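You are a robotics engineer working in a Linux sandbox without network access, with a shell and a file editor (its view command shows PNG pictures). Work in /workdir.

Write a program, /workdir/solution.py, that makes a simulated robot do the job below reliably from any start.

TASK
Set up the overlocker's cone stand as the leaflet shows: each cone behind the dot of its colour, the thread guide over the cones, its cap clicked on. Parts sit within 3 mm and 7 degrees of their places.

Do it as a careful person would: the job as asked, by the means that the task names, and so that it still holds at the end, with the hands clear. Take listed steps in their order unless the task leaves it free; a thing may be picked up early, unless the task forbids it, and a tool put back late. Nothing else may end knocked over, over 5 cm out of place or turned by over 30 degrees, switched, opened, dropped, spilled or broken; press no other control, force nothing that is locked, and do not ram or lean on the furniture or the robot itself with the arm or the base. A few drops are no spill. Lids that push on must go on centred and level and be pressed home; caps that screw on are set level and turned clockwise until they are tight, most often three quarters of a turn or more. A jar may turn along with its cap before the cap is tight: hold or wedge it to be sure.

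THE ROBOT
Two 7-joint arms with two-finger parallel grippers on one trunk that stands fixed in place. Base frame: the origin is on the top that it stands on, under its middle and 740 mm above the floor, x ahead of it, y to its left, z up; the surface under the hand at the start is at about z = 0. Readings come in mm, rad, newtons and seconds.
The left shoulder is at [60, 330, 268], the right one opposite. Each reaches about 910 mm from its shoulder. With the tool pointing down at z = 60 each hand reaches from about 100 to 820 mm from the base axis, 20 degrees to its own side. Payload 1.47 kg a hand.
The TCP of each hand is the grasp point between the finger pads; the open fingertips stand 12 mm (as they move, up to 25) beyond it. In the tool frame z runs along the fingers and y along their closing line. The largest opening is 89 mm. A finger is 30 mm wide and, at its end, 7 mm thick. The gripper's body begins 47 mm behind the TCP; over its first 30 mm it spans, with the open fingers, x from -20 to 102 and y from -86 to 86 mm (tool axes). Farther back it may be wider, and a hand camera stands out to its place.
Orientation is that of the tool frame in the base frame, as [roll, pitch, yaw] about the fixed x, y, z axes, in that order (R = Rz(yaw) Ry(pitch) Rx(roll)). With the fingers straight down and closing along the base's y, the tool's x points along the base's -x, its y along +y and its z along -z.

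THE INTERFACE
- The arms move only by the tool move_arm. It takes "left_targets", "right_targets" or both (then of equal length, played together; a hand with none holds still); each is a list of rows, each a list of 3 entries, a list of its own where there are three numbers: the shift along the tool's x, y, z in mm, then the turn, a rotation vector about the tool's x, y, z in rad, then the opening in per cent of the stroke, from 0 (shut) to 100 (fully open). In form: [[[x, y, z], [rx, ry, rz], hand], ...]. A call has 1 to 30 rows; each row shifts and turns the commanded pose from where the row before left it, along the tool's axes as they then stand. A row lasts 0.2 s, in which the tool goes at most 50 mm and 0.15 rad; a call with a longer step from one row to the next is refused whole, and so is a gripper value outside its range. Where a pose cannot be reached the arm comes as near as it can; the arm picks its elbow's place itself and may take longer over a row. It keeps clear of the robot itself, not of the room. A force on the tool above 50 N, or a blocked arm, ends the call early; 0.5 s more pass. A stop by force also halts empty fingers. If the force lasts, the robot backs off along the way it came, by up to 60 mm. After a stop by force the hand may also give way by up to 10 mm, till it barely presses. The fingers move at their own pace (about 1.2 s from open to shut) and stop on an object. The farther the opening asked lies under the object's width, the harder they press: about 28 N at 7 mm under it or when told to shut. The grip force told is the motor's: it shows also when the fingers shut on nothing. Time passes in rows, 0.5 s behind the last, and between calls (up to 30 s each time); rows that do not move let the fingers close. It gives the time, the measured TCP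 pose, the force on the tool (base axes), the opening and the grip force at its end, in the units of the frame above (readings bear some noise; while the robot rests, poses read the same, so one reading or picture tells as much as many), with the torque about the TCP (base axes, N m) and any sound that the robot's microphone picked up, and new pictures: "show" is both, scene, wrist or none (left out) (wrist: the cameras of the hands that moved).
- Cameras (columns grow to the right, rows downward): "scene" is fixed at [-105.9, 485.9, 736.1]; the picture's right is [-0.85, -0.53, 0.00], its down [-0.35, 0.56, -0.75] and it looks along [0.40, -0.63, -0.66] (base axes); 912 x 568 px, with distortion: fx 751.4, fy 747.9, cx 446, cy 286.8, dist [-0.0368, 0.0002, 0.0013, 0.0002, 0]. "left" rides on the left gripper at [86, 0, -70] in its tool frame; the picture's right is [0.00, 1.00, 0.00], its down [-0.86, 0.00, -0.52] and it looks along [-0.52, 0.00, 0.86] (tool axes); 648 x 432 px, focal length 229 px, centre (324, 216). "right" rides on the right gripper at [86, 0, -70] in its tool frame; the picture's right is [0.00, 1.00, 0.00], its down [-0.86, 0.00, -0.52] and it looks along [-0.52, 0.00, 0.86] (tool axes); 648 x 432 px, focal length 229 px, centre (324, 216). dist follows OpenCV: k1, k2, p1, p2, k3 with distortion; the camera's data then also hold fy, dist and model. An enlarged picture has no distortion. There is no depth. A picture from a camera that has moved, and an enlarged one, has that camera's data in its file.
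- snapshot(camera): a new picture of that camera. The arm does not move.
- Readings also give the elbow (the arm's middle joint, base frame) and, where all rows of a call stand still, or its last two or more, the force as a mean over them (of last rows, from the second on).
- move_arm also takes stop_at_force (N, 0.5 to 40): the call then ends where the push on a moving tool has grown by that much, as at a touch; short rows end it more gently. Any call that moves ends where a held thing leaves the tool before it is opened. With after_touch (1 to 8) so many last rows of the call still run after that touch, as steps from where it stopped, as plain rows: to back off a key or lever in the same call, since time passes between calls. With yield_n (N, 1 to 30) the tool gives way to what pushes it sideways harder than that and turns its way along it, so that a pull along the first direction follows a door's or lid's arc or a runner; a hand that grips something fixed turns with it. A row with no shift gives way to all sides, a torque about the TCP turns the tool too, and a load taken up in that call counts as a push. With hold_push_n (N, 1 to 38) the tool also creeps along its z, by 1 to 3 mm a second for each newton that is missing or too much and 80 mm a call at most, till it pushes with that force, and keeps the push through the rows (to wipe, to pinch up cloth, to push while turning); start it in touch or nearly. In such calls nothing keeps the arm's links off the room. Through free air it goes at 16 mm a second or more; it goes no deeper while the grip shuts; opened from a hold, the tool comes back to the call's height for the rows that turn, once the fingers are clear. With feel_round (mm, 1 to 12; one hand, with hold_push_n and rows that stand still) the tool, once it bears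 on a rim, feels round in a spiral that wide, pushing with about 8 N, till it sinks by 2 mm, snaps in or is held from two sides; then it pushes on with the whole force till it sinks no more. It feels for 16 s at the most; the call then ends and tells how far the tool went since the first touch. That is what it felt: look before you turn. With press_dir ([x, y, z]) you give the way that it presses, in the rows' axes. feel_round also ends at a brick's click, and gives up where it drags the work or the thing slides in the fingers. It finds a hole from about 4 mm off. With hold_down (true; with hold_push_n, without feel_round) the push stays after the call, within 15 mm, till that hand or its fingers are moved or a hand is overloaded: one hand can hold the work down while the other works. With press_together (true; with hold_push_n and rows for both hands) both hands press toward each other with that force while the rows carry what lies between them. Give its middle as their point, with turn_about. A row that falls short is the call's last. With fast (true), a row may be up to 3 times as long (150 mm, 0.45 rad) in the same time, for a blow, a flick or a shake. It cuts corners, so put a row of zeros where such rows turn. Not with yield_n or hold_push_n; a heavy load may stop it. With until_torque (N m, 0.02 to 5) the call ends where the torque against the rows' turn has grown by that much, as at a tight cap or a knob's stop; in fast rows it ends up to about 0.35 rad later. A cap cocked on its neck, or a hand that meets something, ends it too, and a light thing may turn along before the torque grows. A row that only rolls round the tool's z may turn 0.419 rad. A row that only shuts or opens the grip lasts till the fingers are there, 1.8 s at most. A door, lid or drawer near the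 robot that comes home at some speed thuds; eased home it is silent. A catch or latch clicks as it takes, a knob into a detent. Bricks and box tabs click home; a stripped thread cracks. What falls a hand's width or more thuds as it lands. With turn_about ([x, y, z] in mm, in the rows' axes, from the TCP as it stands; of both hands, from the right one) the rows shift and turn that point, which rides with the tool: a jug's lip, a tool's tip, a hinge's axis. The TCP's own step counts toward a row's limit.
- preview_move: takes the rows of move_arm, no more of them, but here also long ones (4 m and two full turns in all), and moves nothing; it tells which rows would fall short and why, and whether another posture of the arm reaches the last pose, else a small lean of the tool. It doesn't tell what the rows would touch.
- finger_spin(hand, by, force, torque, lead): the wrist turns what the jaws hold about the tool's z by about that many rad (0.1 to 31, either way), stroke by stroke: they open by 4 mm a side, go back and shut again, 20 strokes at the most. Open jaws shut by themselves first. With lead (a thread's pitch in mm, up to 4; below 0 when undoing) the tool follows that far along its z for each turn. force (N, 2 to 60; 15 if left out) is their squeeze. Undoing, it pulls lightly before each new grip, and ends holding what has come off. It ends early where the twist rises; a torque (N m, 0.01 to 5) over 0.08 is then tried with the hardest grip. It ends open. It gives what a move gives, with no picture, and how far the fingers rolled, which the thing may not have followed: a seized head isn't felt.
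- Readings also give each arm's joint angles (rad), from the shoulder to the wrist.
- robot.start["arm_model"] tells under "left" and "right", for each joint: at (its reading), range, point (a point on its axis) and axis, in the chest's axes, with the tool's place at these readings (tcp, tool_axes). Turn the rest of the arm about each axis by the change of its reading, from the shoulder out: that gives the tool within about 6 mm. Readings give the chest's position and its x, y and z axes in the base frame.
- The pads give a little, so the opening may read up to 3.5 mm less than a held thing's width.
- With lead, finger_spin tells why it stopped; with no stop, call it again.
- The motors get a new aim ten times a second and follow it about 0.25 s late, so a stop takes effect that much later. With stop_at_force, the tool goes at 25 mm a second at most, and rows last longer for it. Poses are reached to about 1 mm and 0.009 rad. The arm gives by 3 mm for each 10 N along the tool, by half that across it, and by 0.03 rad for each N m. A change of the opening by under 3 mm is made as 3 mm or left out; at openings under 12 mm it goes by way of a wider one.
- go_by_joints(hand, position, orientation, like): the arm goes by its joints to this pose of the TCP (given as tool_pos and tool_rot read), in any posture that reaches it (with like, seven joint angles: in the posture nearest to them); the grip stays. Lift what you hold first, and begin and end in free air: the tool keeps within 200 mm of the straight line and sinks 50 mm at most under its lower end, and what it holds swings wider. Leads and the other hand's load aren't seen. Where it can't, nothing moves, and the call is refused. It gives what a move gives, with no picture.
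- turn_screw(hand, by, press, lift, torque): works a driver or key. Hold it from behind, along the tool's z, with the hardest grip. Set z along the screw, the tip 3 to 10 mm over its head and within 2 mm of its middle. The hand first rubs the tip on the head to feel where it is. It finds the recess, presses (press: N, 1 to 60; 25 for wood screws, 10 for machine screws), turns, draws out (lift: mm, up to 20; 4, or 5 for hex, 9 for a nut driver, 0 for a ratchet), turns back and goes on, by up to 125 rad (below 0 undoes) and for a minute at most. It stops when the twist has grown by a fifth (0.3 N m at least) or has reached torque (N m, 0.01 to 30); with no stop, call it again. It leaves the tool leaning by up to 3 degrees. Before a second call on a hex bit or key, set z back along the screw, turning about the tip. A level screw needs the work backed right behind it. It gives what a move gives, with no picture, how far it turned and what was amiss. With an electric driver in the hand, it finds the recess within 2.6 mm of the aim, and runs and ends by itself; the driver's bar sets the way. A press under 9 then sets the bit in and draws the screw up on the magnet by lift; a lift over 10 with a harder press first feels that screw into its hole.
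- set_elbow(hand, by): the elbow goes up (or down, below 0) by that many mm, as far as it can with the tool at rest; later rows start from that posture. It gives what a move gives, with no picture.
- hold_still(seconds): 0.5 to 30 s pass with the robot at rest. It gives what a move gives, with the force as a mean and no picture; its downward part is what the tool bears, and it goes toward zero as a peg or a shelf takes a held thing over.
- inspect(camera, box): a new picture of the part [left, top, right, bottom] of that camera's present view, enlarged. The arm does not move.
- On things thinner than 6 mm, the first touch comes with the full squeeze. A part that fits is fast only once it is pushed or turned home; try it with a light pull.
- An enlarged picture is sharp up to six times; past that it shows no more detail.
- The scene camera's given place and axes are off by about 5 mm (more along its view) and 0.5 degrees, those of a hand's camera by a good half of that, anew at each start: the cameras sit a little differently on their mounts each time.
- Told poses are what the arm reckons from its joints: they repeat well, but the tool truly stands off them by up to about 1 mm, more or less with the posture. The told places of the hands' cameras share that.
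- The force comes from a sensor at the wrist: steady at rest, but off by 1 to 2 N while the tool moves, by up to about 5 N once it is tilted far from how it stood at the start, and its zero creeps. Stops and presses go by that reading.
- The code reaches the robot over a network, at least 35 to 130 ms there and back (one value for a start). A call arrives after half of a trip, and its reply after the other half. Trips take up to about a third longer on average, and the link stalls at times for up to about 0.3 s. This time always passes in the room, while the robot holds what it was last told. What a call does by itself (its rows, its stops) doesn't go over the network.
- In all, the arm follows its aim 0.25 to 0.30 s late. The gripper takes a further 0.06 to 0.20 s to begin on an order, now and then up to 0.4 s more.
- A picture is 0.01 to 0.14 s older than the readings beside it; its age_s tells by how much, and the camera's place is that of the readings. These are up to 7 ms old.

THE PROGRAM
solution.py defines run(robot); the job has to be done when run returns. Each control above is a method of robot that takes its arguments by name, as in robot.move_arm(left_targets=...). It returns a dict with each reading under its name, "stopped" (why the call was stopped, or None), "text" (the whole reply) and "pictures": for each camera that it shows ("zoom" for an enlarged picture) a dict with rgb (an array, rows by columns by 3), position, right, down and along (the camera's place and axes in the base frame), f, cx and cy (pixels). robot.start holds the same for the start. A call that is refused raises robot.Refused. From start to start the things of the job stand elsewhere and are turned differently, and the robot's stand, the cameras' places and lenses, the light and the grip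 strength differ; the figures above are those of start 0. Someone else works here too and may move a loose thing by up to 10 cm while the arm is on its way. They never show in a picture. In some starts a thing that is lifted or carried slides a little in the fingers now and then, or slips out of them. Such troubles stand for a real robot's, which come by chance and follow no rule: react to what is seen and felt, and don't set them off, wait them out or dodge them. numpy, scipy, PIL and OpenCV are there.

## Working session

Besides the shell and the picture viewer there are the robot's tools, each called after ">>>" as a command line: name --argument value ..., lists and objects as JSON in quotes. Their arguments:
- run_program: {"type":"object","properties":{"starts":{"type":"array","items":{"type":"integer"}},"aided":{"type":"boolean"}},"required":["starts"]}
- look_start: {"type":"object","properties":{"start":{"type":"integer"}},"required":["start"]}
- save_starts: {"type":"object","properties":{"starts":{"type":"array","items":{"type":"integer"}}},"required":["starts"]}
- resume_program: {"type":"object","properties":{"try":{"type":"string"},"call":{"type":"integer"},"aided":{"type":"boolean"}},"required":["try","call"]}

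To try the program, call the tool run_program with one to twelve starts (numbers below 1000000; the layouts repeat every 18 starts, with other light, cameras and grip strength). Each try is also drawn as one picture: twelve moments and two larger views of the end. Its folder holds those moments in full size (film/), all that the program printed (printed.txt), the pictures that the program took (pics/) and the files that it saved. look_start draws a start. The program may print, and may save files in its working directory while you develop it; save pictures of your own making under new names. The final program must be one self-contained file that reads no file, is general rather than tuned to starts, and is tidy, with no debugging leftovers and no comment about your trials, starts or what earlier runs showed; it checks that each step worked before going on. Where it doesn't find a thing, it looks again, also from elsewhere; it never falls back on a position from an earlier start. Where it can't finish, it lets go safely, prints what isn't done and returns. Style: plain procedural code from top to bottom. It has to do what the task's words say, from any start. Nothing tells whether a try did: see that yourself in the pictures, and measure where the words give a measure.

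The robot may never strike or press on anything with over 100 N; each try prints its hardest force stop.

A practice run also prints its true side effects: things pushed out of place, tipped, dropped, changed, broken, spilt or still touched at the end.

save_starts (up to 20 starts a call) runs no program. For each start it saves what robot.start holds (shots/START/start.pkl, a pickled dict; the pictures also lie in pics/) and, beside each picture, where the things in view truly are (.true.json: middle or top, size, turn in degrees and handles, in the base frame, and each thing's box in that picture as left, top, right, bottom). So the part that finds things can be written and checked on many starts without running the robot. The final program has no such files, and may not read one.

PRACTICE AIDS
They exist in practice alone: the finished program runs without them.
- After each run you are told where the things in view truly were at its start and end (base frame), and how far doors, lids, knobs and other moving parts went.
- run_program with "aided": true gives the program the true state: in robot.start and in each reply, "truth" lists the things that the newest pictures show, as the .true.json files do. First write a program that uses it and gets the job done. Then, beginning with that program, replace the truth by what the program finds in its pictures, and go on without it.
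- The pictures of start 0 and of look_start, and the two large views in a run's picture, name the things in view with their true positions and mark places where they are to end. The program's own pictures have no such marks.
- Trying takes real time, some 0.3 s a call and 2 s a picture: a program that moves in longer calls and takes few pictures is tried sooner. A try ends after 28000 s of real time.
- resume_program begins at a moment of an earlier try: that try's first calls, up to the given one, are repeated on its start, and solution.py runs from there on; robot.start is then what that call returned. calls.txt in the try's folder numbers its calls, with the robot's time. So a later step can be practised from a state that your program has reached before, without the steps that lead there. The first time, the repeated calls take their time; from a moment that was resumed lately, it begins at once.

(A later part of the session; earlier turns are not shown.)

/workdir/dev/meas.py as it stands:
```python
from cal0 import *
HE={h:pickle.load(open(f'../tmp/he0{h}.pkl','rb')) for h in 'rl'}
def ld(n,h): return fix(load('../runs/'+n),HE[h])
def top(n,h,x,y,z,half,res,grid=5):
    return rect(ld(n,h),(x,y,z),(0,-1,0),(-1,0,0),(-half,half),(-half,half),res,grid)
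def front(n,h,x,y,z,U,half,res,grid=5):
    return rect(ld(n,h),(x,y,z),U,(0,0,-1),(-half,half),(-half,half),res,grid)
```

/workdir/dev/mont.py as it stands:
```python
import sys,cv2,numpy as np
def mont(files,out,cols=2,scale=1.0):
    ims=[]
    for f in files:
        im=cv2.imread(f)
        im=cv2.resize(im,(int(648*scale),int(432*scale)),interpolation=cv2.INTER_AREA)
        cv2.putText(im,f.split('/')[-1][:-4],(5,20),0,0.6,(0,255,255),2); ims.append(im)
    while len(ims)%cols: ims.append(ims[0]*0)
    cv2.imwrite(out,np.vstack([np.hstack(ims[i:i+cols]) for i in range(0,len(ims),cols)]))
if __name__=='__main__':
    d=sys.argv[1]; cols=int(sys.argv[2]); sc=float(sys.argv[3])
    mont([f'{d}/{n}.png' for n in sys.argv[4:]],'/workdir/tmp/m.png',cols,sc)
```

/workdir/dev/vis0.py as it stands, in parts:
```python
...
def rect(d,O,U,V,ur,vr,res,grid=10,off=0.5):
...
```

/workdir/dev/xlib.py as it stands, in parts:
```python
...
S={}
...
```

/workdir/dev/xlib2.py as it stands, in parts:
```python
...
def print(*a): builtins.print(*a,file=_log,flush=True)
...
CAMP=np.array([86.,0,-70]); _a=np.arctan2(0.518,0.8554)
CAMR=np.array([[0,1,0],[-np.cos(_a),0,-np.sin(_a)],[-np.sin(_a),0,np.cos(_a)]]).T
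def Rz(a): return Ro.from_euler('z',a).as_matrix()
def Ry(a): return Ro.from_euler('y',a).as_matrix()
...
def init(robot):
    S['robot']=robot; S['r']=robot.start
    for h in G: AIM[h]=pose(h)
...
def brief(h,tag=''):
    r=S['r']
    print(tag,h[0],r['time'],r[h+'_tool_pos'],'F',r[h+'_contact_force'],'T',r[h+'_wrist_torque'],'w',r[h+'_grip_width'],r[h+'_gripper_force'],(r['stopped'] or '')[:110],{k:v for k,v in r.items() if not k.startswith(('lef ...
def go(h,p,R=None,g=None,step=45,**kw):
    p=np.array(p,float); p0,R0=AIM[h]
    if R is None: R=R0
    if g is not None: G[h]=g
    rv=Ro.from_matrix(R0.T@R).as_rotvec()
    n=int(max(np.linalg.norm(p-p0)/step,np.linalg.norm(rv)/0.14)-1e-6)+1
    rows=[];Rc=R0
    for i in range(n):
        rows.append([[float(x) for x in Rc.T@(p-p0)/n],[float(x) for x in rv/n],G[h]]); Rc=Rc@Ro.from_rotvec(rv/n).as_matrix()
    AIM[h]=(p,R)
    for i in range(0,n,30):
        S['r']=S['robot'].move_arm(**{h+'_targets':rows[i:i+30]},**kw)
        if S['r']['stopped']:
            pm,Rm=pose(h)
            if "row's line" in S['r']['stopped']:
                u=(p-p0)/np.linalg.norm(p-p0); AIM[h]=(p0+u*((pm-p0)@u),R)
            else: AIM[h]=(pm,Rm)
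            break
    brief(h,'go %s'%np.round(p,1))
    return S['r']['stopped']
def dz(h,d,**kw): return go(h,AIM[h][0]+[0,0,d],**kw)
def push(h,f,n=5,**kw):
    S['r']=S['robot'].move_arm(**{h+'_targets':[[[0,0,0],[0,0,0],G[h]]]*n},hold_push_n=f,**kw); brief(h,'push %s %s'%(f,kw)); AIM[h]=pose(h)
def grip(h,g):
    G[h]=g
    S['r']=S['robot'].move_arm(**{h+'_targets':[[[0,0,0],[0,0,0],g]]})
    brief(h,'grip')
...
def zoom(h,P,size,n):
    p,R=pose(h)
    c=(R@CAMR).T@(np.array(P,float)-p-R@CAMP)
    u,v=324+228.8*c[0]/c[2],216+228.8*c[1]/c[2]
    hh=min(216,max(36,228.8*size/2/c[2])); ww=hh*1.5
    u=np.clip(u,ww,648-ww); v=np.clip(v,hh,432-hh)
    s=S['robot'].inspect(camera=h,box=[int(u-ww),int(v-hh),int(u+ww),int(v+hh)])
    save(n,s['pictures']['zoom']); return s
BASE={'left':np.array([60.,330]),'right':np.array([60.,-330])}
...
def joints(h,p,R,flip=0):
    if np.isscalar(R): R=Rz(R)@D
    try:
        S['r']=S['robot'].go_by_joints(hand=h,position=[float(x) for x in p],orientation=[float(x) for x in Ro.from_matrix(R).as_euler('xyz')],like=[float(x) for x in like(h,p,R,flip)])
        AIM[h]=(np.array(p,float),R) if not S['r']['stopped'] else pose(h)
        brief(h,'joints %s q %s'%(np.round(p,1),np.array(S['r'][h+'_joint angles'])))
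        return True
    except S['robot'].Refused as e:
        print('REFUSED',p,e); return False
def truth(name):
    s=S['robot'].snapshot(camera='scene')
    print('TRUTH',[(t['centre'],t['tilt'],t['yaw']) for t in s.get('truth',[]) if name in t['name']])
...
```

View /workdir/tmp/m.png

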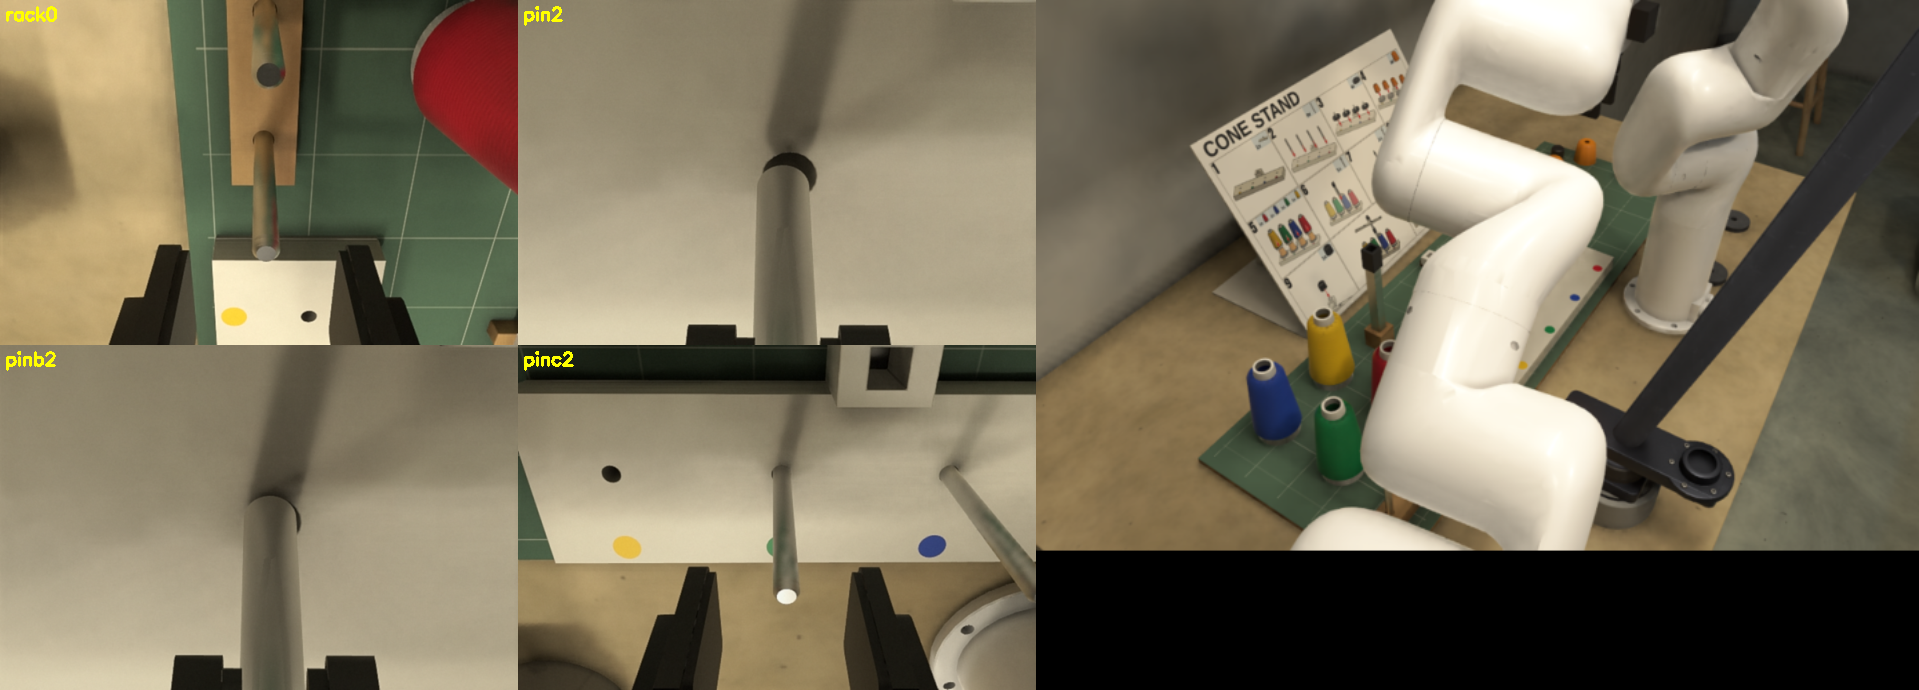

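```bash
cd /workdir; cat >> dev/xlib2.py <<'E'
def preview(h,pts):
    p0,R0=AIM[h]; rows=[]
    for p,R in pts:
        p=np.array(p,float); R=R0 if R is None else R
        rows.append([[float(x) for x in R0.T@(p-p0)],[float(x) for x in Ro.from_matrix(R0.T@R).as_rotvec()],G[h]]); p0,R0=p,R
    return S['robot'].preview_move(**{h+'_targets':rows})['text']
def park(h,az,r=400,z=330):
    return joints(h,[BASE[h][0]+r*np.cos(az),BASE[h][1]+r*np.sin(az),z],az+np.pi/2)
E
cat > dev/x7.py <<'E'
def run(robot):
    init(robot)
    for h,o,sg in (('left','right',1),('right','left',-1)):
      grip(h,0)
      for az in (-0.67,-1.57,-2.0,-2.4,-2.8):
        joints(h,[330,60*sg,260],-3.14); park(o,az*sg)
        for y in (-314,-238):
          out=[]
          for psi in (-2.4,-3.14,-3.9,-4.7,-5.5,0,-0.7):
            if y==-314: joints(h,[300,-100*sg,260],psi*sg)
            t=preview(h,[([300,y*sg,260],Rz(psi*sg)@D),([207,y*sg,260],None),([207,y*sg,170],None),([207,y*sg,90],None)])
            out.append('ok' if 'every' in t else t.split('short: ')[1][:12].split('(')[0]+('A' if 'other arm' in t else 'B' if 'body' in t else '?')+t.split('short by ')[1][:3])
          print('RES',h,az,y,out)
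      park(h,-1.57*-sg)
E
cat dev/xlib2.py dev/x7.py > solution.py
```

```text
(no output)
```

>>> run_program --starts '[0]'

```text
start 0: the program ran to its end; ended at 234 s after 234 calls; force stops 0; side effects: none; picture: runs/009_start0/film.png
truly, at the start (base frame, mm): spool pin middle [182.0, 173.0, 59.0], turned -90.0 degrees; felt cushion middle [29.0, -429.0, 5.0], turned -20.0 degrees; cone holder middle [282.0, -415.0, 28.0], turned -90.0 degrees; yellow overlock cone middle [372.0, 45.0, 65.0], turned -90.0 degrees; spool pin middle [182.0, 121.0, 59.0], turned -90.0 degrees; felt cushion middle [38.0, -582.0, 5.0], turned 135.0 degrees; cone holder middle [327.0, -611.0, 28.0], turned -95.0 degrees; green overlock cone middle [272.0, 145.0, 65.0], turned -90.0 degrees; spool pin middle [182.0, 69.0, 59.0], turned -90.0 degrees; felt cushion middle [235.0, -604.0, 14.0], turned -71.0 degrees; cone holder middle [353.0, -419.0, 28.0], turned -76.0 degrees; blue overlock cone middle [372.0, 145.0, 65.0], turned -90.0 degrees; spool pin middle [182.0, 17.0, 59.0], turned -90.0 degrees; felt cushion middle [282.0, -503.0, 14.0], turned -90.0 degrees; cone holder middle [350.0, -526.0, 28.0], turned -109.0 degrees; red overlock cone middle [272.0, 45.0, 65.0], turned -90.0 degrees
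truly, at the end (base frame, mm): felt cushion middle [29.0, -429.0, 5.0], turned -20.0 degrees; cone holder middle [282.0, -415.0, 28.0], turned -90.0 degrees; yellow overlock cone middle [372.0, 45.0, 65.0], turned -90.0 degrees; spool pin middle [182.0, 121.0, 59.0], turned -90.0 degrees; felt cushion middle [38.0, -582.0, 5.0], turned 135.0 degrees; cone holder middle [327.0, -611.0, 28.0], turned -95.0 degrees; green overlock cone middle [272.0, 145.0, 65.0], turned -90.0 degrees; spool pin middle [182.0, 69.0, 59.0], turned -90.0 degrees; felt cushion middle [235.0, -604.0, 14.0], turned -71.0 degrees; cone holder middle [353.0, -419.0, 28.0], turned -76.0 degrees; blue overlock cone middle [372.0, 145.0, 65.0], turned -90.0 degrees; felt cushion middle [282.0, -503.0, 14.0], turned -90.0 degrees; cone holder middle [350.0, -526.0, 28.0], turned -109.0 degrees; red overlock cone middle [272.0, 45.0, 65.0], turned -90.0 degrees; thick mast middle [357.0, -35.0, 92.0], turned -90.0 degrees; thin mast middle [307.0, -355.0, 66.0], turned -90.0 degrees
```

```bash
cd /workdir; d=$(ls -d runs/* | tail -1); echo $d; grep -E 'RES|REFU' $d/log.txt | cut -c1-200
```

```text
runs/009_start0
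RES left -0.67 -314 ['row 1 ?8.0', 'row 1 ?8.0', 'row 1 ?7.0', 'row 1 ?8.0', 'row 1 ?8.0', 'row 1, 2, 3,?8.0', 'row 1, 2, 3,?8.0']
RES left -0.67 -238 ['row 1, 2, 3,?54.', 'row 1, 2, 3,?77.', 'row 3, 4 A45.', 'row 3, 4 A87.', 'row 2, 3, 4 A9.0', 'row 2, 3, 4 A49.', 'row 3, 4 A75.']
RES left -1.57 -314 ['row 1, 2, 3,?8.0', 'row 1, 2, 3,?8.0', 'row 1, 2, 3,?8.0', 'row 1, 2, 3,?8.0', 'row 1, 2, 3,?8.0', 'row 1, 2, 3,A28.', 'row 1, 2, 3,?8.0']
RES left -1.57 -238 ['row 1, 2, 3,?54.', 'row 1, 2, 3,?77.', 'row 2, 3, 4 A16.', 'row 2, 3, 4 A19.', 'row 2, 3, 4 A73.', 'row 2, 3, 4 A71.', 'row 2, 3, 4 A19.']
RES left -2.0 -314 ['row 1, 2, 3,?8.0', 'row 1, 2, 3,?8.0', 'row 1, 2, 3,?8.0', 'row 1, 2, 3,?8.0', 'row 1, 2, 3,?8.0', 'row 1, 2, 3,A28.', 'row 1, 2, 3,?8.0']
RES left -2.0 -238 ['row 1, 2, 3,?54.', 'row 1, 2, 3,?77.', 'row 2, 3, 4 A7.0', 'row 2, 3, 4 A7.0', 'row 2, 3, 4 A73.', 'row 2 A4.0', 'row 2, 3 A10.']
RES left -2.4 -314 ['row 1, 2, 3,?8.0', 'row 1, 2, 3,?8.0', 'row 1, 2, 3,?8.0', 'row 1, 2, 3,?8.0', 'row 1, 2, 3,?8.0', 'row 1, 2, 3,?8.0', 'row 1, 2, 3,?8.0']
RES left -2.4 -238 ['row 1, 2, 3,?54.', 'row 1, 2, 3,?77.', 'ok', 'ok', 'row 2, 3, 4 A58.', 'ok', 'ok']
RES left -2.8 -314 ['row 1, 2, 3,?8.0', 'row 1, 2, 3,?8.0', 'row 1, 2, 3,?7.0', 'row 1, 2, 3,?8.0', 'row 1, 2, 3,?8.0', 'row 1, 2, 3,?8.0', 'row 1, 2, 3 ?8.0']
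RES left -2.8 -238 ['row 1, 2, 3,?54.', 'row 1, 2, 3,?77.', 'ok', 'ok', 'row 2, 3, 4 A22.', 'ok', 'ok']
RES right -0.67 -314 ['row 1, 4 ?8.0', 'row 1 ?8.0', 'row 1 ?8.0', 'row 1 ?8.0', 'row 1, 4 ?8.0', 'row 1, 2, 3,?8.0', 'row 1, 2, 3,?8.0']
RES right -0.67 -238 ['row 1, 2, 3,?54.', 'row 1, 2, 3,?77.', 'row 3, 4 A46.', 'row 3, 4 A87.', 'row 2, 3, 4 A10.', 'row 2, 3, 4 A49.', 'row 3, 4 A76.']
RES right -1.57 -314 ['row 1, 2, 3,?8.0', 'row 1, 2, 3,?8.0', 'row 1, 2, 3,?8.0', 'row 1, 2, 3,?8.0', 'row 1, 2, 3,?8.0', 'row 1, 2, 3,A24.', 'row 1, 2, 3,?8.0']
RES right -1.57 -238 ['row 1, 2, 3,?54.', 'row 1, 2, 3,?77.', 'row 2, 3, 4 A16.', 'row 2, 3, 4 A19.', 'row 2, 3, 4 A71.', 'row 2, 3, 4 A71.', 'row 2, 3, 4 A17.']
RES right -2.0 -314 ['row 1, 2, 3,?8.0', 'row 1, 2, 3,?8.0', 'row 1, 2, 3,?8.0', 'row 1, 2, 3,?8.0', 'row 1, 2, 3,?8.0', 'row 1, 2, 3,A28.', 'row 1, 2, 3,?8.0']
RES right -2.0 -238 ['row 1, 2, 3,?54.', 'row 1, 2, 3,?77.', 'row 2, 3, 4 A7.0', 'row 2, 3, 4 A7.0', 'row 2, 3, 4 A73.', 'row 2, 3 A4.0', 'row 2, 3 A10.']
RES right -2.4 -314 ['row 1, 2, 3,?8.0', 'row 1, 2, 3,?8.0', 'row 1, 2, 3,?8.0', 'row 1, 2, 3,?8.0', 'row 1, 2, 3,?8.0', 'row 1, 2, 3,?8.0', 'row 1, 2, 3,?8.0']
RES right -2.4 -238 ['row 1, 2, 3,?54.', 'row 1, 2, 3,?77.', 'ok', 'ok', 'row 2, 3, 4 A61.', 'ok', 'ok']
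RES right -2.8 -314 ['row 1, 2, 3,?8.0', 'row 1, 2, 3,?8.0', 'row 1, 2, 3,?8.0', 'row 1, 2, 3,?8.0', 'row 1, 2, 3,?8.0', 'row 1, 2, 3,?8.0', 'row 1, 2, 3 ?8.0']
RES right -2.8 -238 ['row 1, 2, 3,?54.', 'row 1, 2, 3,?77.', 'ok', 'ok', 'row 2, 3, 4 A23.', 'ok', 'ok']
```

```bash
cd /workdir
python3 - <<'E'
s=open('/workdir/dev/xlib2.py').read()
s=s.replace("        if S['r']['stopped']:\n            pm","        if 'out of reach' in S['r']['text']: brief(h,'SHORT'); raise SystemExit\n        if S['r']['stopped']:\n            pm")
s=s.replace("print('REFUSED',p,e); return False","print('REFUSED',p,e); raise SystemExit")
s+='''
def show(h,n,low,size=110,under=True):
    o='left' if h=='right' else 'right'; sg=1 if h=='right' else -1
    P=np.array([340,0,330.-low]); joints(h,[340,0,330],sg*1.57)
    R=Rz(-sg*1.57)@Ry(-1.02)@D
    p=P-(R@CAMR)[:,2]*250-R@CAMP
    joints(o,[400,sg*330,330],-sg*1.57); joints(o,p,R); zoom(o,P,size,n)
    if under:
        R=Rz(sg*1.57)@Ry(-0.8)@D; go(h,P-R[:,2]*low,R); zoom(o,P,size*.7,n+'u'); go(h,[340,0,330],Rz(sg*1.57)@D)
    joints(o,[400,sg*330,330],-sg*1.57); joints(o,[250,sg*650,330],-sg*.5)
def tipat(w): return 12+55*np.cos(np.arcsin((w/2-8.2)/55))-42.04
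def seat(h,zbot,tag,f=12,pre=None):
    st=dz(h,-12,step=1,stop_at_force=4)
    if st: push(h,f,feel_round=4)
    go(h,[*AIM[h][0][:2],zbot],step=2,stop_at_force=8)
'''
open('/workdir/dev/xlib2.py','w').write(s)
E
cat > dev/x8.py <<'E'
def run(robot):
    try: main(robot)
    except SystemExit: pass
def main(robot):
    init(robot)
    joints('left',[250,650,330],-.5)
    h='right'; H=np.array([207.4,-161])
    P=np.array([282.4,-502.5]); joints(h,[*P,260],-2.2); go(h,[*P,70],g=85); go(h,[*P,9+2+22],step=10); grip(h,0); dz(h,200)
    show(h,'felt',18)
    joints(h,[*H,260],-2.4); go(h,[*H,113+24+5]); zoom(h,[*H,113],90,'feltover')
    seat(h,55,'felt'); grip(h,80); dz(h,120); zoom(h,[*H,60],130,'feltdone'); truth('felt'); dz(h,60)
    P=np.array([350.4,-525.5]); joints(h,[*P,260],-2.2); go(h,[*P,90],g=70); go(h,[*P,9+14+24],step=10); grip(h,0); dz(h,200)
    show(h,'holder',22)
    joints(h,[*H,260],-2.4); go(h,[*H,113+38+5]); zoom(h,[*H,113],90,'holdover')
    seat(h,65,'holder'); grip(h,70); dz(h,120); zoom(h,[*H,60],130,'holddone'); truth('holder'); dz(h,60)
    joints(h,[250,-650,330],.5)
    h='left'; H=np.array([206.,-161.2])
    P=np.array([271.3,145.5]); joints(h,[*P,260],-3.14); go(h,[*P,160],g=75); go(h,[*P,105],step=10); grip(h,0); dz(h,200)
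    show(h,'cone',45,150)
    park('right',-2.6)
    joints(h,[*H,300],-3.14); go(h,[*H,113+96+5]); zoom(h,[*H,113],120,'coneover')
    go(h,[*H,125],step=3,stop_at_force=5); grip(h,75); dz(h,120); zoom(h,[*H,90],170,'conedone'); truth('green')
E
cat dev/xlib2.py dev/x8.py > solution.py; sed -n 50,58p runs/008_start0/calls.txt
```

```text
50 86.8 s move_arm
51 88.8 s move_arm
52 90.1 s move_arm
53 90.2 s inspect
54 91.6 s move_arm
55 91.7 s snapshot
56 96.2 s go_by_joints
57 97.5 s move_arm
58 99.0 s move_arm
```

>>> resume_program --try "008_start0" --call 55 --aided true

```text
start 0: the program ran to its end; ended at 248 s after 75 calls; force stops 0; side effects: none; picture: runs/010_start0/film.png
truly, at the start (base frame, mm): spool pin middle [182.0, 173.0, 59.0], turned -90.0 degrees; felt cushion middle [29.0, -429.0, 5.0], turned -20.0 degrees; cone holder middle [282.0, -415.0, 28.0], turned -90.0 degrees; yellow overlock cone middle [372.0, 45.0, 65.0], turned -90.0 degrees; spool pin middle [182.0, 121.0, 59.0], turned -90.0 degrees; felt cushion middle [38.0, -582.0, 5.0], turned 135.0 degrees; cone holder middle [327.0, -611.0, 28.0], turned -95.0 degrees; green overlock cone middle [272.0, 145.0, 65.0], turned -90.0 degrees; spool pin middle [182.0, 69.0, 59.0], turned -90.0 degrees; felt cushion middle [235.0, -604.0, 14.0], turned -71.0 degrees; cone holder middle [353.0, -419.0, 28.0], turned -76.0 degrees; blue overlock cone middle [372.0, 145.0, 65.0], turned -90.0 degrees; spool pin middle [182.0, 17.0, 59.0], turned -90.0 degrees; felt cushion middle [282.0, -503.0, 14.0], turned -90.0 degrees; cone holder middle [350.0, -526.0, 28.0], turned -109.0 degrees; red overlock cone middle [272.0, 45.0, 65.0], turned -90.0 degrees
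truly, at the end (base frame, mm): felt cushion middle [29.0, -429.0, 5.0], turned -20.0 degrees; cone holder middle [282.0, -415.0, 28.0], turned -90.0 degrees; yellow overlock cone middle [372.0, 45.0, 65.0], turned -90.0 degrees; felt cushion middle [38.0, -582.0, 5.0], turned 135.0 degrees; cone holder middle [327.0, -611.0, 28.0], turned -95.0 degrees; green overlock cone middle [206.0, -161.0, 97.0], turned -90.0 degrees; spool pin middle [207.0, -238.0, 63.0], turned -170.0 degrees; felt cushion middle [235.0, -604.0, 14.0], turned -71.0 degrees; cone holder middle [353.0, -419.0, 28.0], turned -76.0 degrees; blue overlock cone middle [372.0, 145.0, 65.0], turned -90.0 degrees; spool pin middle [207.0, -314.0, 63.0], turned 178.0 degrees; felt cushion middle [207.0, -162.0, 36.0], turned -98.0 degrees; red overlock cone middle [272.0, 45.0, 65.0], turned -90.0 degrees; thick mast middle [357.0, -35.0, 92.0], turned -90.0 degrees; thin mast middle [307.0, -355.0, 66.0], turned -90.0 degrees; thread guide middle [364.0, -200.0, 28.0], turned -90.0 degrees
```

```bash
cd /workdir; d=$(ls -d runs/* | tail -1); echo $d; cut -c1-260 $d/log.txt | grep -v -E '^joints'
```

```text
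runs/010_start0
go [ 282.4 -502.5   70. ] r 98.3 [282.8, -502.6, 69.9] F [0.1, 0.0, -0.5] T [0.0, 0.01, 0.0] w 75.8 0.1  
go [ 282.4 -502.5   33. ] r 99.8 [282.4, -502.6, 33.1] F [0.0, 0.1, -0.2] T [-0.01, 0.0, 0.0] w 75.8 0.1  
grip r 101.9 [282.4, -502.6, 34.2] F [-1.1, 0.8, 3.1] T [0.01, -0.01, 0.0] w 40.3 25.9  
go [ 282.4 -502.5  233. ] r 103.7 [282.2, -502.4, 232.8] F [0.2, 0.0, -0.4] T [0.0, 0.03, -0.01] w 40.3 25.2  
go [340.  -12.9 324.5] r 115.1 [340.1, -12.9, 324.3] F [0.1, -0.3, -0.3] T [0.05, 0.02, 0.0] w 40.3 24.8  
go [340.   0. 330.] r 117.1 [340.1, -0.3, 330.3] F [0.4, 0.1, -0.7] T [-0.01, 0.07, 0.0] w 40.3 24.8  
go [ 207.4 -161.   142. ] r 126.5 [207.4, -161.7, 142.3] F [0.2, 0.0, -0.3] T [0.01, 0.03, -0.01] w 40.3 24.7  
go [ 207.4 -161.   130. ] r 129.4 [207.6, -161.0, 135.4] F [0.3, 0.0, 0.7] T [0.02, 0.04, 0.0] w 40.3 24.5 stopped in row 11 (right hand): the force on the tool changed by as much as was asked; the commanded pose now  
push 12 {'feel_round': 4} r 146.8 [209.0, -160.2, 135.0] F [0.5, 0.0, 7.4] T [0.04, 0.09, 0.0] w 40.3 25.5  {'the right tool went since the first touch': [0.5, -0.6, -0.1]}
go [ 209.  -160.2   55. ] r 148.3 [210.5, -158.8, 135.5] F [0.1, -0.3, 1.7] T [0.04, 0.05, -0.01] w 40.3 25.6 stopped in row 4 (right hand): the force on the tool changed by as much as was asked; the commanded pose now l 
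grip r 149.9 [210.3, -159.1, 135.0] F [0.1, -0.2, -0.1] T [0.04, 0.01, 0.0] w 71.0 0.1  
go [ 209.  -160.2  255.5] r 151.2 [210.0, -159.2, 254.5] F [0.3, -0.2, -0.6] T [0.03, 0.03, -0.01] w 71.0 0.0  
TRUTH [([29.0, -429.0, 5.0], 0, -20.0), ([38.0, -582.0, 5.0], 0, 135.0), ([235.0, -604.0, 14.0], 0, -71.0), ([207.0, -162.0, 36.0], 0, -98.0)]
go [ 209.  -160.2  315.5] r 152.6 [209.6, -159.6, 315.3] F [0.3, -0.5, -0.5] T [0.07, 0.04, -0.01] w 71.0 0.0  
go [ 350.4 -525.5   90. ] r 156.8 [349.4, -525.1, 90.2] F [0.3, -0.1, -0.7] T [0.02, 0.06, 0.0] w 62.5 0.1  
go [ 350.4 -525.5   47. ] r 158.5 [350.1, -525.5, 47.0] F [0.3, 0.0, -0.4] T [0.01, 0.05, 0.0] w 62.5 0.1  
grip r 160.6 [350.3, -525.6, 47.3] F [0.1, -0.2, -0.2] T [0.02, 0.02, 0.0] w 38.1 27.7  
go [ 350.4 -525.5  247. ] r 162.5 [349.6, -525.2, 247.1] F [0.3, -0.3, -0.7] T [0.04, 0.05, -0.01] w 38.1 27.5  
go [340.  -15.8 323.3] r 174.5 [340.0, -16.1, 323.1] F [0.2, -0.4, -0.5] T [0.08, 0.03, 0.01] w 38.1 26.8  
go [340.   0. 330.] r 176.8 [340.5, -0.4, 330.3] F [0.1, -0.4, -0.5] T [0.07, 0.02, 0.0] w 38.1 27.6  
go [ 207.4 -161.   156. ] r 187.1 [206.6, -161.6, 156.1] F [0.2, -0.4, -0.6] T [0.06, 0.03, 0.01] w 38.1 26.8  
go [ 207.4 -161.   144. ] r 190.3 [207.4, -160.9, 144.0] F [0.3, -0.5, -0.4] T [0.08, 0.04, 0.0] w 38.1 27.1  
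go [ 207.4 -161.    65. ] r 198.9 [208.2, -160.2, 78.6] F [-0.4, -1.5, 2.7] T [0.08, 0.01, 0.0] w 38.1 27.6 stopped in row 6 (right hand): the force on the tool changed by as much as was asked; the commanded pose now l 
grip r 200.2 [207.0, -160.4, 77.6] F [0.3, -0.4, -0.5] T [0.07, 0.03, 0.0] w 62.5 0.0  
go [ 207.4 -161.   198.6] r 201.5 [207.7, -161.1, 198.7] F [0.4, -0.5, -0.2] T [0.08, 0.05, -0.01] w 62.5 0.0  
TRUTH [([282.0, -415.0, 28.0], 0, -90.0), ([327.0, -611.0, 28.0], 0, -95.0), ([353.0, -419.0, 28.0], 0, -76.0), ([207.0, -161.0, 60.0], 0, -121.0)]
go [ 207.4 -161.   258.6] r 202.9 [207.3, -161.4, 258.2] F [0.2, -0.3, -0.4] T [0.06, 0.02, 0.0] w 62.5 0.2  
go [271.3 145.5 160. ] l 210.1 [272.3, 145.6, 160.0] F [-0.4, 0.2, -0.1] T [-0.02, -0.06, 0.01] w 67.0 0.1  
go [271.3 145.5 105. ] l 212.0 [272.1, 145.0, 104.8] F [0.0, 0.0, -0.6] T [0.0, -0.02, 0.0] w 67.0 0.0  
grip l 214.3 [271.8, 145.3, 105.0] F [0.4, 0.0, 0.2] T [0.0, 0.04, 0.01] w 46.2 27.2  
go [271.3 145.5 305. ] l 216.0 [271.9, 145.6, 304.6] F [-0.2, 0.5, -1.4] T [-0.07, -0.04, 0.01] w 46.2 27.3  
go [340.   32.3 316.4] l 225.5 [339.6, 32.3, 316.8] F [0.2, 0.4, -0.4] T [-0.01, -0.03, 0.0] w 46.2 27.4  
go [340.   0. 330.] l 227.6 [340.0, 0.3, 330.1] F [-0.3, 0.4, -0.8] T [-0.05, -0.05, 0.01] w 46.2 27.4  
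go [ 206.  -161.2  214. ] l 238.9 [205.8, -160.9, 214.8] F [0.1, 0.2, -0.9] T [-0.04, 0.02, 0.0] w 46.2 28.3  
go [ 206.  -161.2  125. ] l 245.3 [205.9, -160.9, 137.0] F [0.3, 0.1, 0.4] T [-0.01, 0.04, 0.01] w 46.2 27.7 stopped in row 28 (left hand): the force on the tool changed by as much as was asked; the commanded pose now l 
grip l 246.7 [206.0, -160.9, 137.0] F [0.0, 0.0, -0.3] T [0.0, 0.0, 0.01] w 66.2 0.0  
go [ 206.  -161.2  257. ] l 248.0 [205.6, -160.5, 256.5] F [0.2, 0.3, -0.5] T [-0.03, 0.02, 0.0] w 66.2 0.1  
TRUTH [([206.0, -161.0, 97.0], 0, -90.0)]
```

```bash
cd /workdir; for d in runs/*; do echo $d $(stat -c %y $d/solution.py $d/calls.txt $d/film.png | cut -c12-19) $(tail -1 $d/calls.txt); done; python3 dev/mont.py runs/010_start0 3 0.9 felt feltu feltover holder holderu holdover cone coneu coneover feltdone holddone conedone
```

```text
runs/002_start0 19:14:21 00:00:00 00:00:00 10 3.6 s snapshot
runs/003_start0 19:16:24 00:00:00 00:00:00 42 35.2 s inspect
runs/004_start0 19:20:22 00:00:00 00:00:00 34 19.3 s preview_move
runs/005_start16 19:22:30 00:00:00 00:00:00 64 61.8 s move_arm
runs/006_start0 19:27:05 00:00:00 00:00:00 76 89.3 s snapshot
runs/007_start0 19:32:13 00:00:00 00:00:00 92 153.8 s move_arm
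runs/008_start0 19:39:00 00:00:00 00:00:00 71 119.0 s snapshot
runs/009_start0 19:43:31 00:00:00 00:00:00 234 234.4 s go_by_joints
runs/010_start0 19:51:07 00:00:00 00:00:00 130 248.2 s snapshot
```

View /workdir/tmp/m.png

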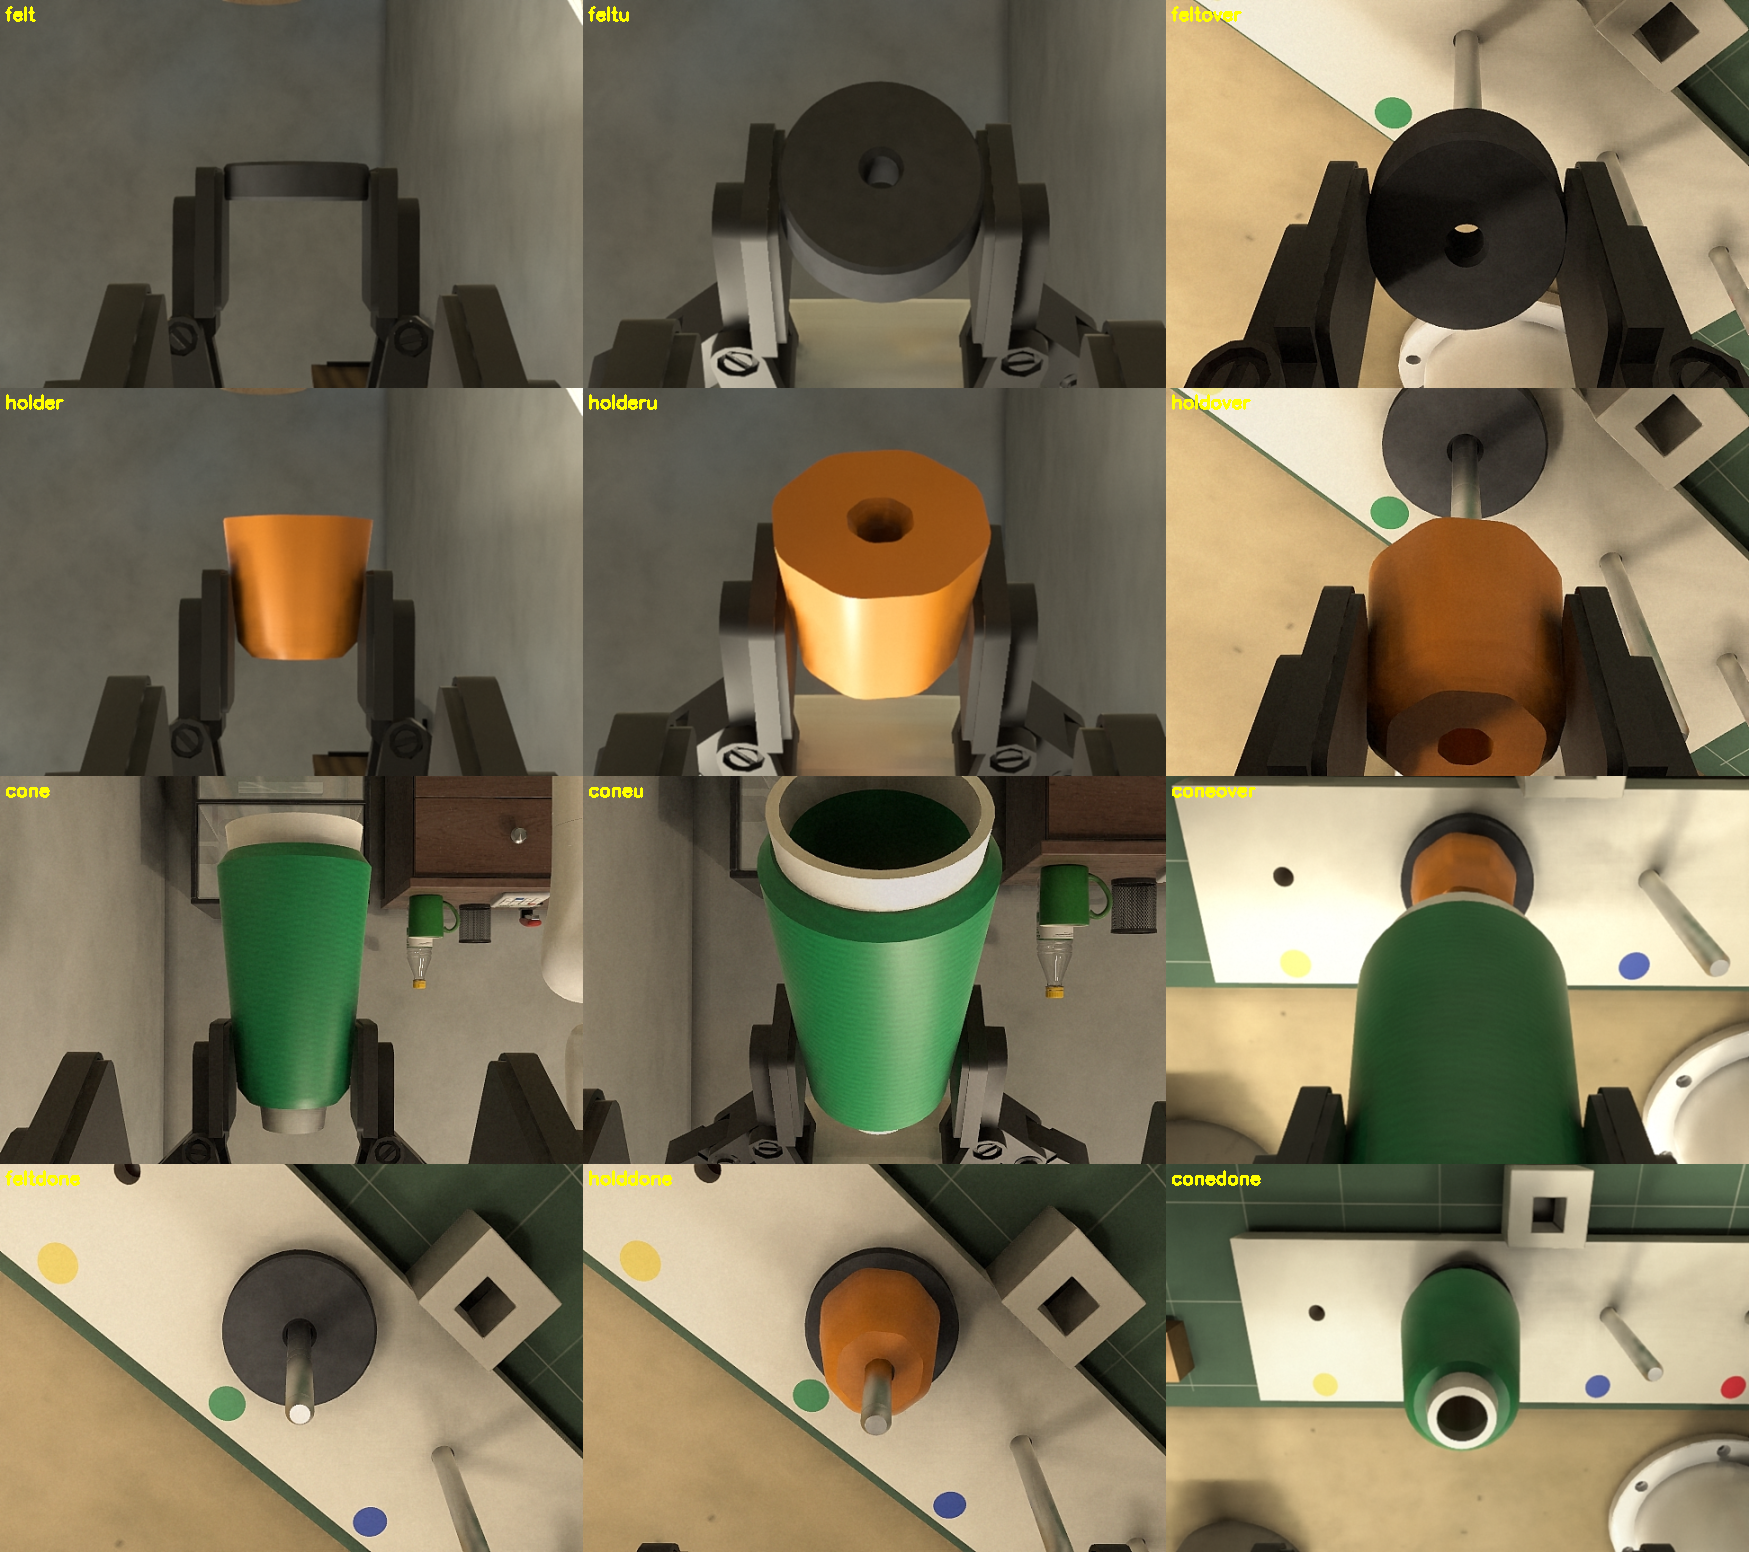

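```bash
cd /workdir
cd dev; python3 - <<'E'
from meas import *
def fr(n,h,O,U,ur,vr,res): return rect(ld(n,h),O,U,(0,0,-1),ur,vr,res,5)
a=fr('003_start0/thinA','r',(307,-350,123),(1,0,0),(-20,20),(-8,47),0.08)
b=fr('003_start0/thickA','l',(357,-26,174),(1,0,0),(-20,20),(-8,47),0.08)
c=fr('010_start0/holder','l',(340,0,330),(1,0,0),(-28,28),(-10,45),0.08)
cv2.imwrite('../tmp/m1.png',np.hstack([a,b,c]))
def pts(n,h,O,N,uv):
    d=ld(n,h); out=[]
    for u,v in uv:
        r=d['R']@[(u+.5-d['cx'])/d['f'],(v+.5-d['cy'])/d['f'],1]; out.append((d['C']+r*((np.array(O)-d['C'])@N)/(r@N)).round(1))
    return np.array(out)
s=1/0.9
print('cone',pts('010_start0/cone','r',(340,0,330),np.array([0,1,0]),np.array([(224,47),(364,47),(227,72),(218,88),(371,88),(237,308),(352,308),(246,326),(343,326),(262,350),(326,350)])*s))
print('thickblock',[pts('003_start0/thickB','l',(0,0,z),np.array([0,0,1]),[(268,161),(388,161),(270,256),(385,256),(295,184)]).tolist() for z in (29,)], pts('003_start0/thickB','l',(0,0,9),np.array([0,0,1]),[(272,96)]))
print('thinblock',[pts('003_start0/thinB','r',(0,0,z),np.array([0,0,1]),[(274,127),(394,127),(276,207),(390,207)]).tolist() for z in (29,)], pts('003_start0/thinB','r',(0,0,9),np.array([0,0,1]),[(278,56),(388,56)]))
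print('rack',[pts('003_start0/pinB','l',(0,0,z),np.array([0,0,1]),[(250,133),(418,133),(307,233),(360,233)]).tolist() for z in (25,27,29)], pts('003_start0/pinB','l',(0,0,9),np.array([0,0,1]),[(257,60),(413,60)]))
a=top('003_start0/plate','r',365,-200,31,135,0.4,10); b=top('003_start0/guideS','r',375,-200,35,30,0.0888,5);c=top('003_start0/felt','r',282,-503,19,30,0.0888,5)
cv2.imwrite('../tmp/m.png',np.hstack([a,b[:675],c[:675]]))
E
```

```text
cone [[367.4   0.  230.5]
 [314.7   0.  230.1]
 [366.2   0.  239.9]
 [369.6   0.  245.9]
 [312.    0.  245.6]
 [361.9   0.  328.7]
 [318.6   0.  328.4]
 [358.5   0.  335.4]
 [321.9   0.  335.2]
 [352.4   0.  344.4]
 [328.3   0.  344.3]]
thickblock [[[342.0, -27.0, 29.0], [370.3, -26.9, 29.0], [342.1, -55.1, 29.0], [370.5, -55.0, 29.0], [348.4, -33.6, 29.0]]] [[342.5 -21.1   9. ]]
thinblock [[[293.5, -344.1, 29.0], [321.9, -343.9, 29.0], [293.5, -371.9, 29.0], [322.1, -371.6, 29.0]]] [[ 293.7 -339.8    9. ]
 [ 321.3 -339.5    9. ]]
rack [[[166.8, 190.9, 25.0], [195.6, 191.1, 25.0], [176.4, 168.4, 25.0], [185.9, 168.5, 25.0]], [[166.9, 192.4, 27.0], [195.5, 192.6, 27.0], [176.4, 170.2, 27.0], [185.9, 170.3, 27.0]], [[167.1, 194.0, 29.0], [195.3, 194.1, 29.0], [176.5, 172.0, 29.0], [185.8, 172.0, 29.0]]] [[167.2 195.1   9. ]
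 [195.3 195.3   9. ]]
```

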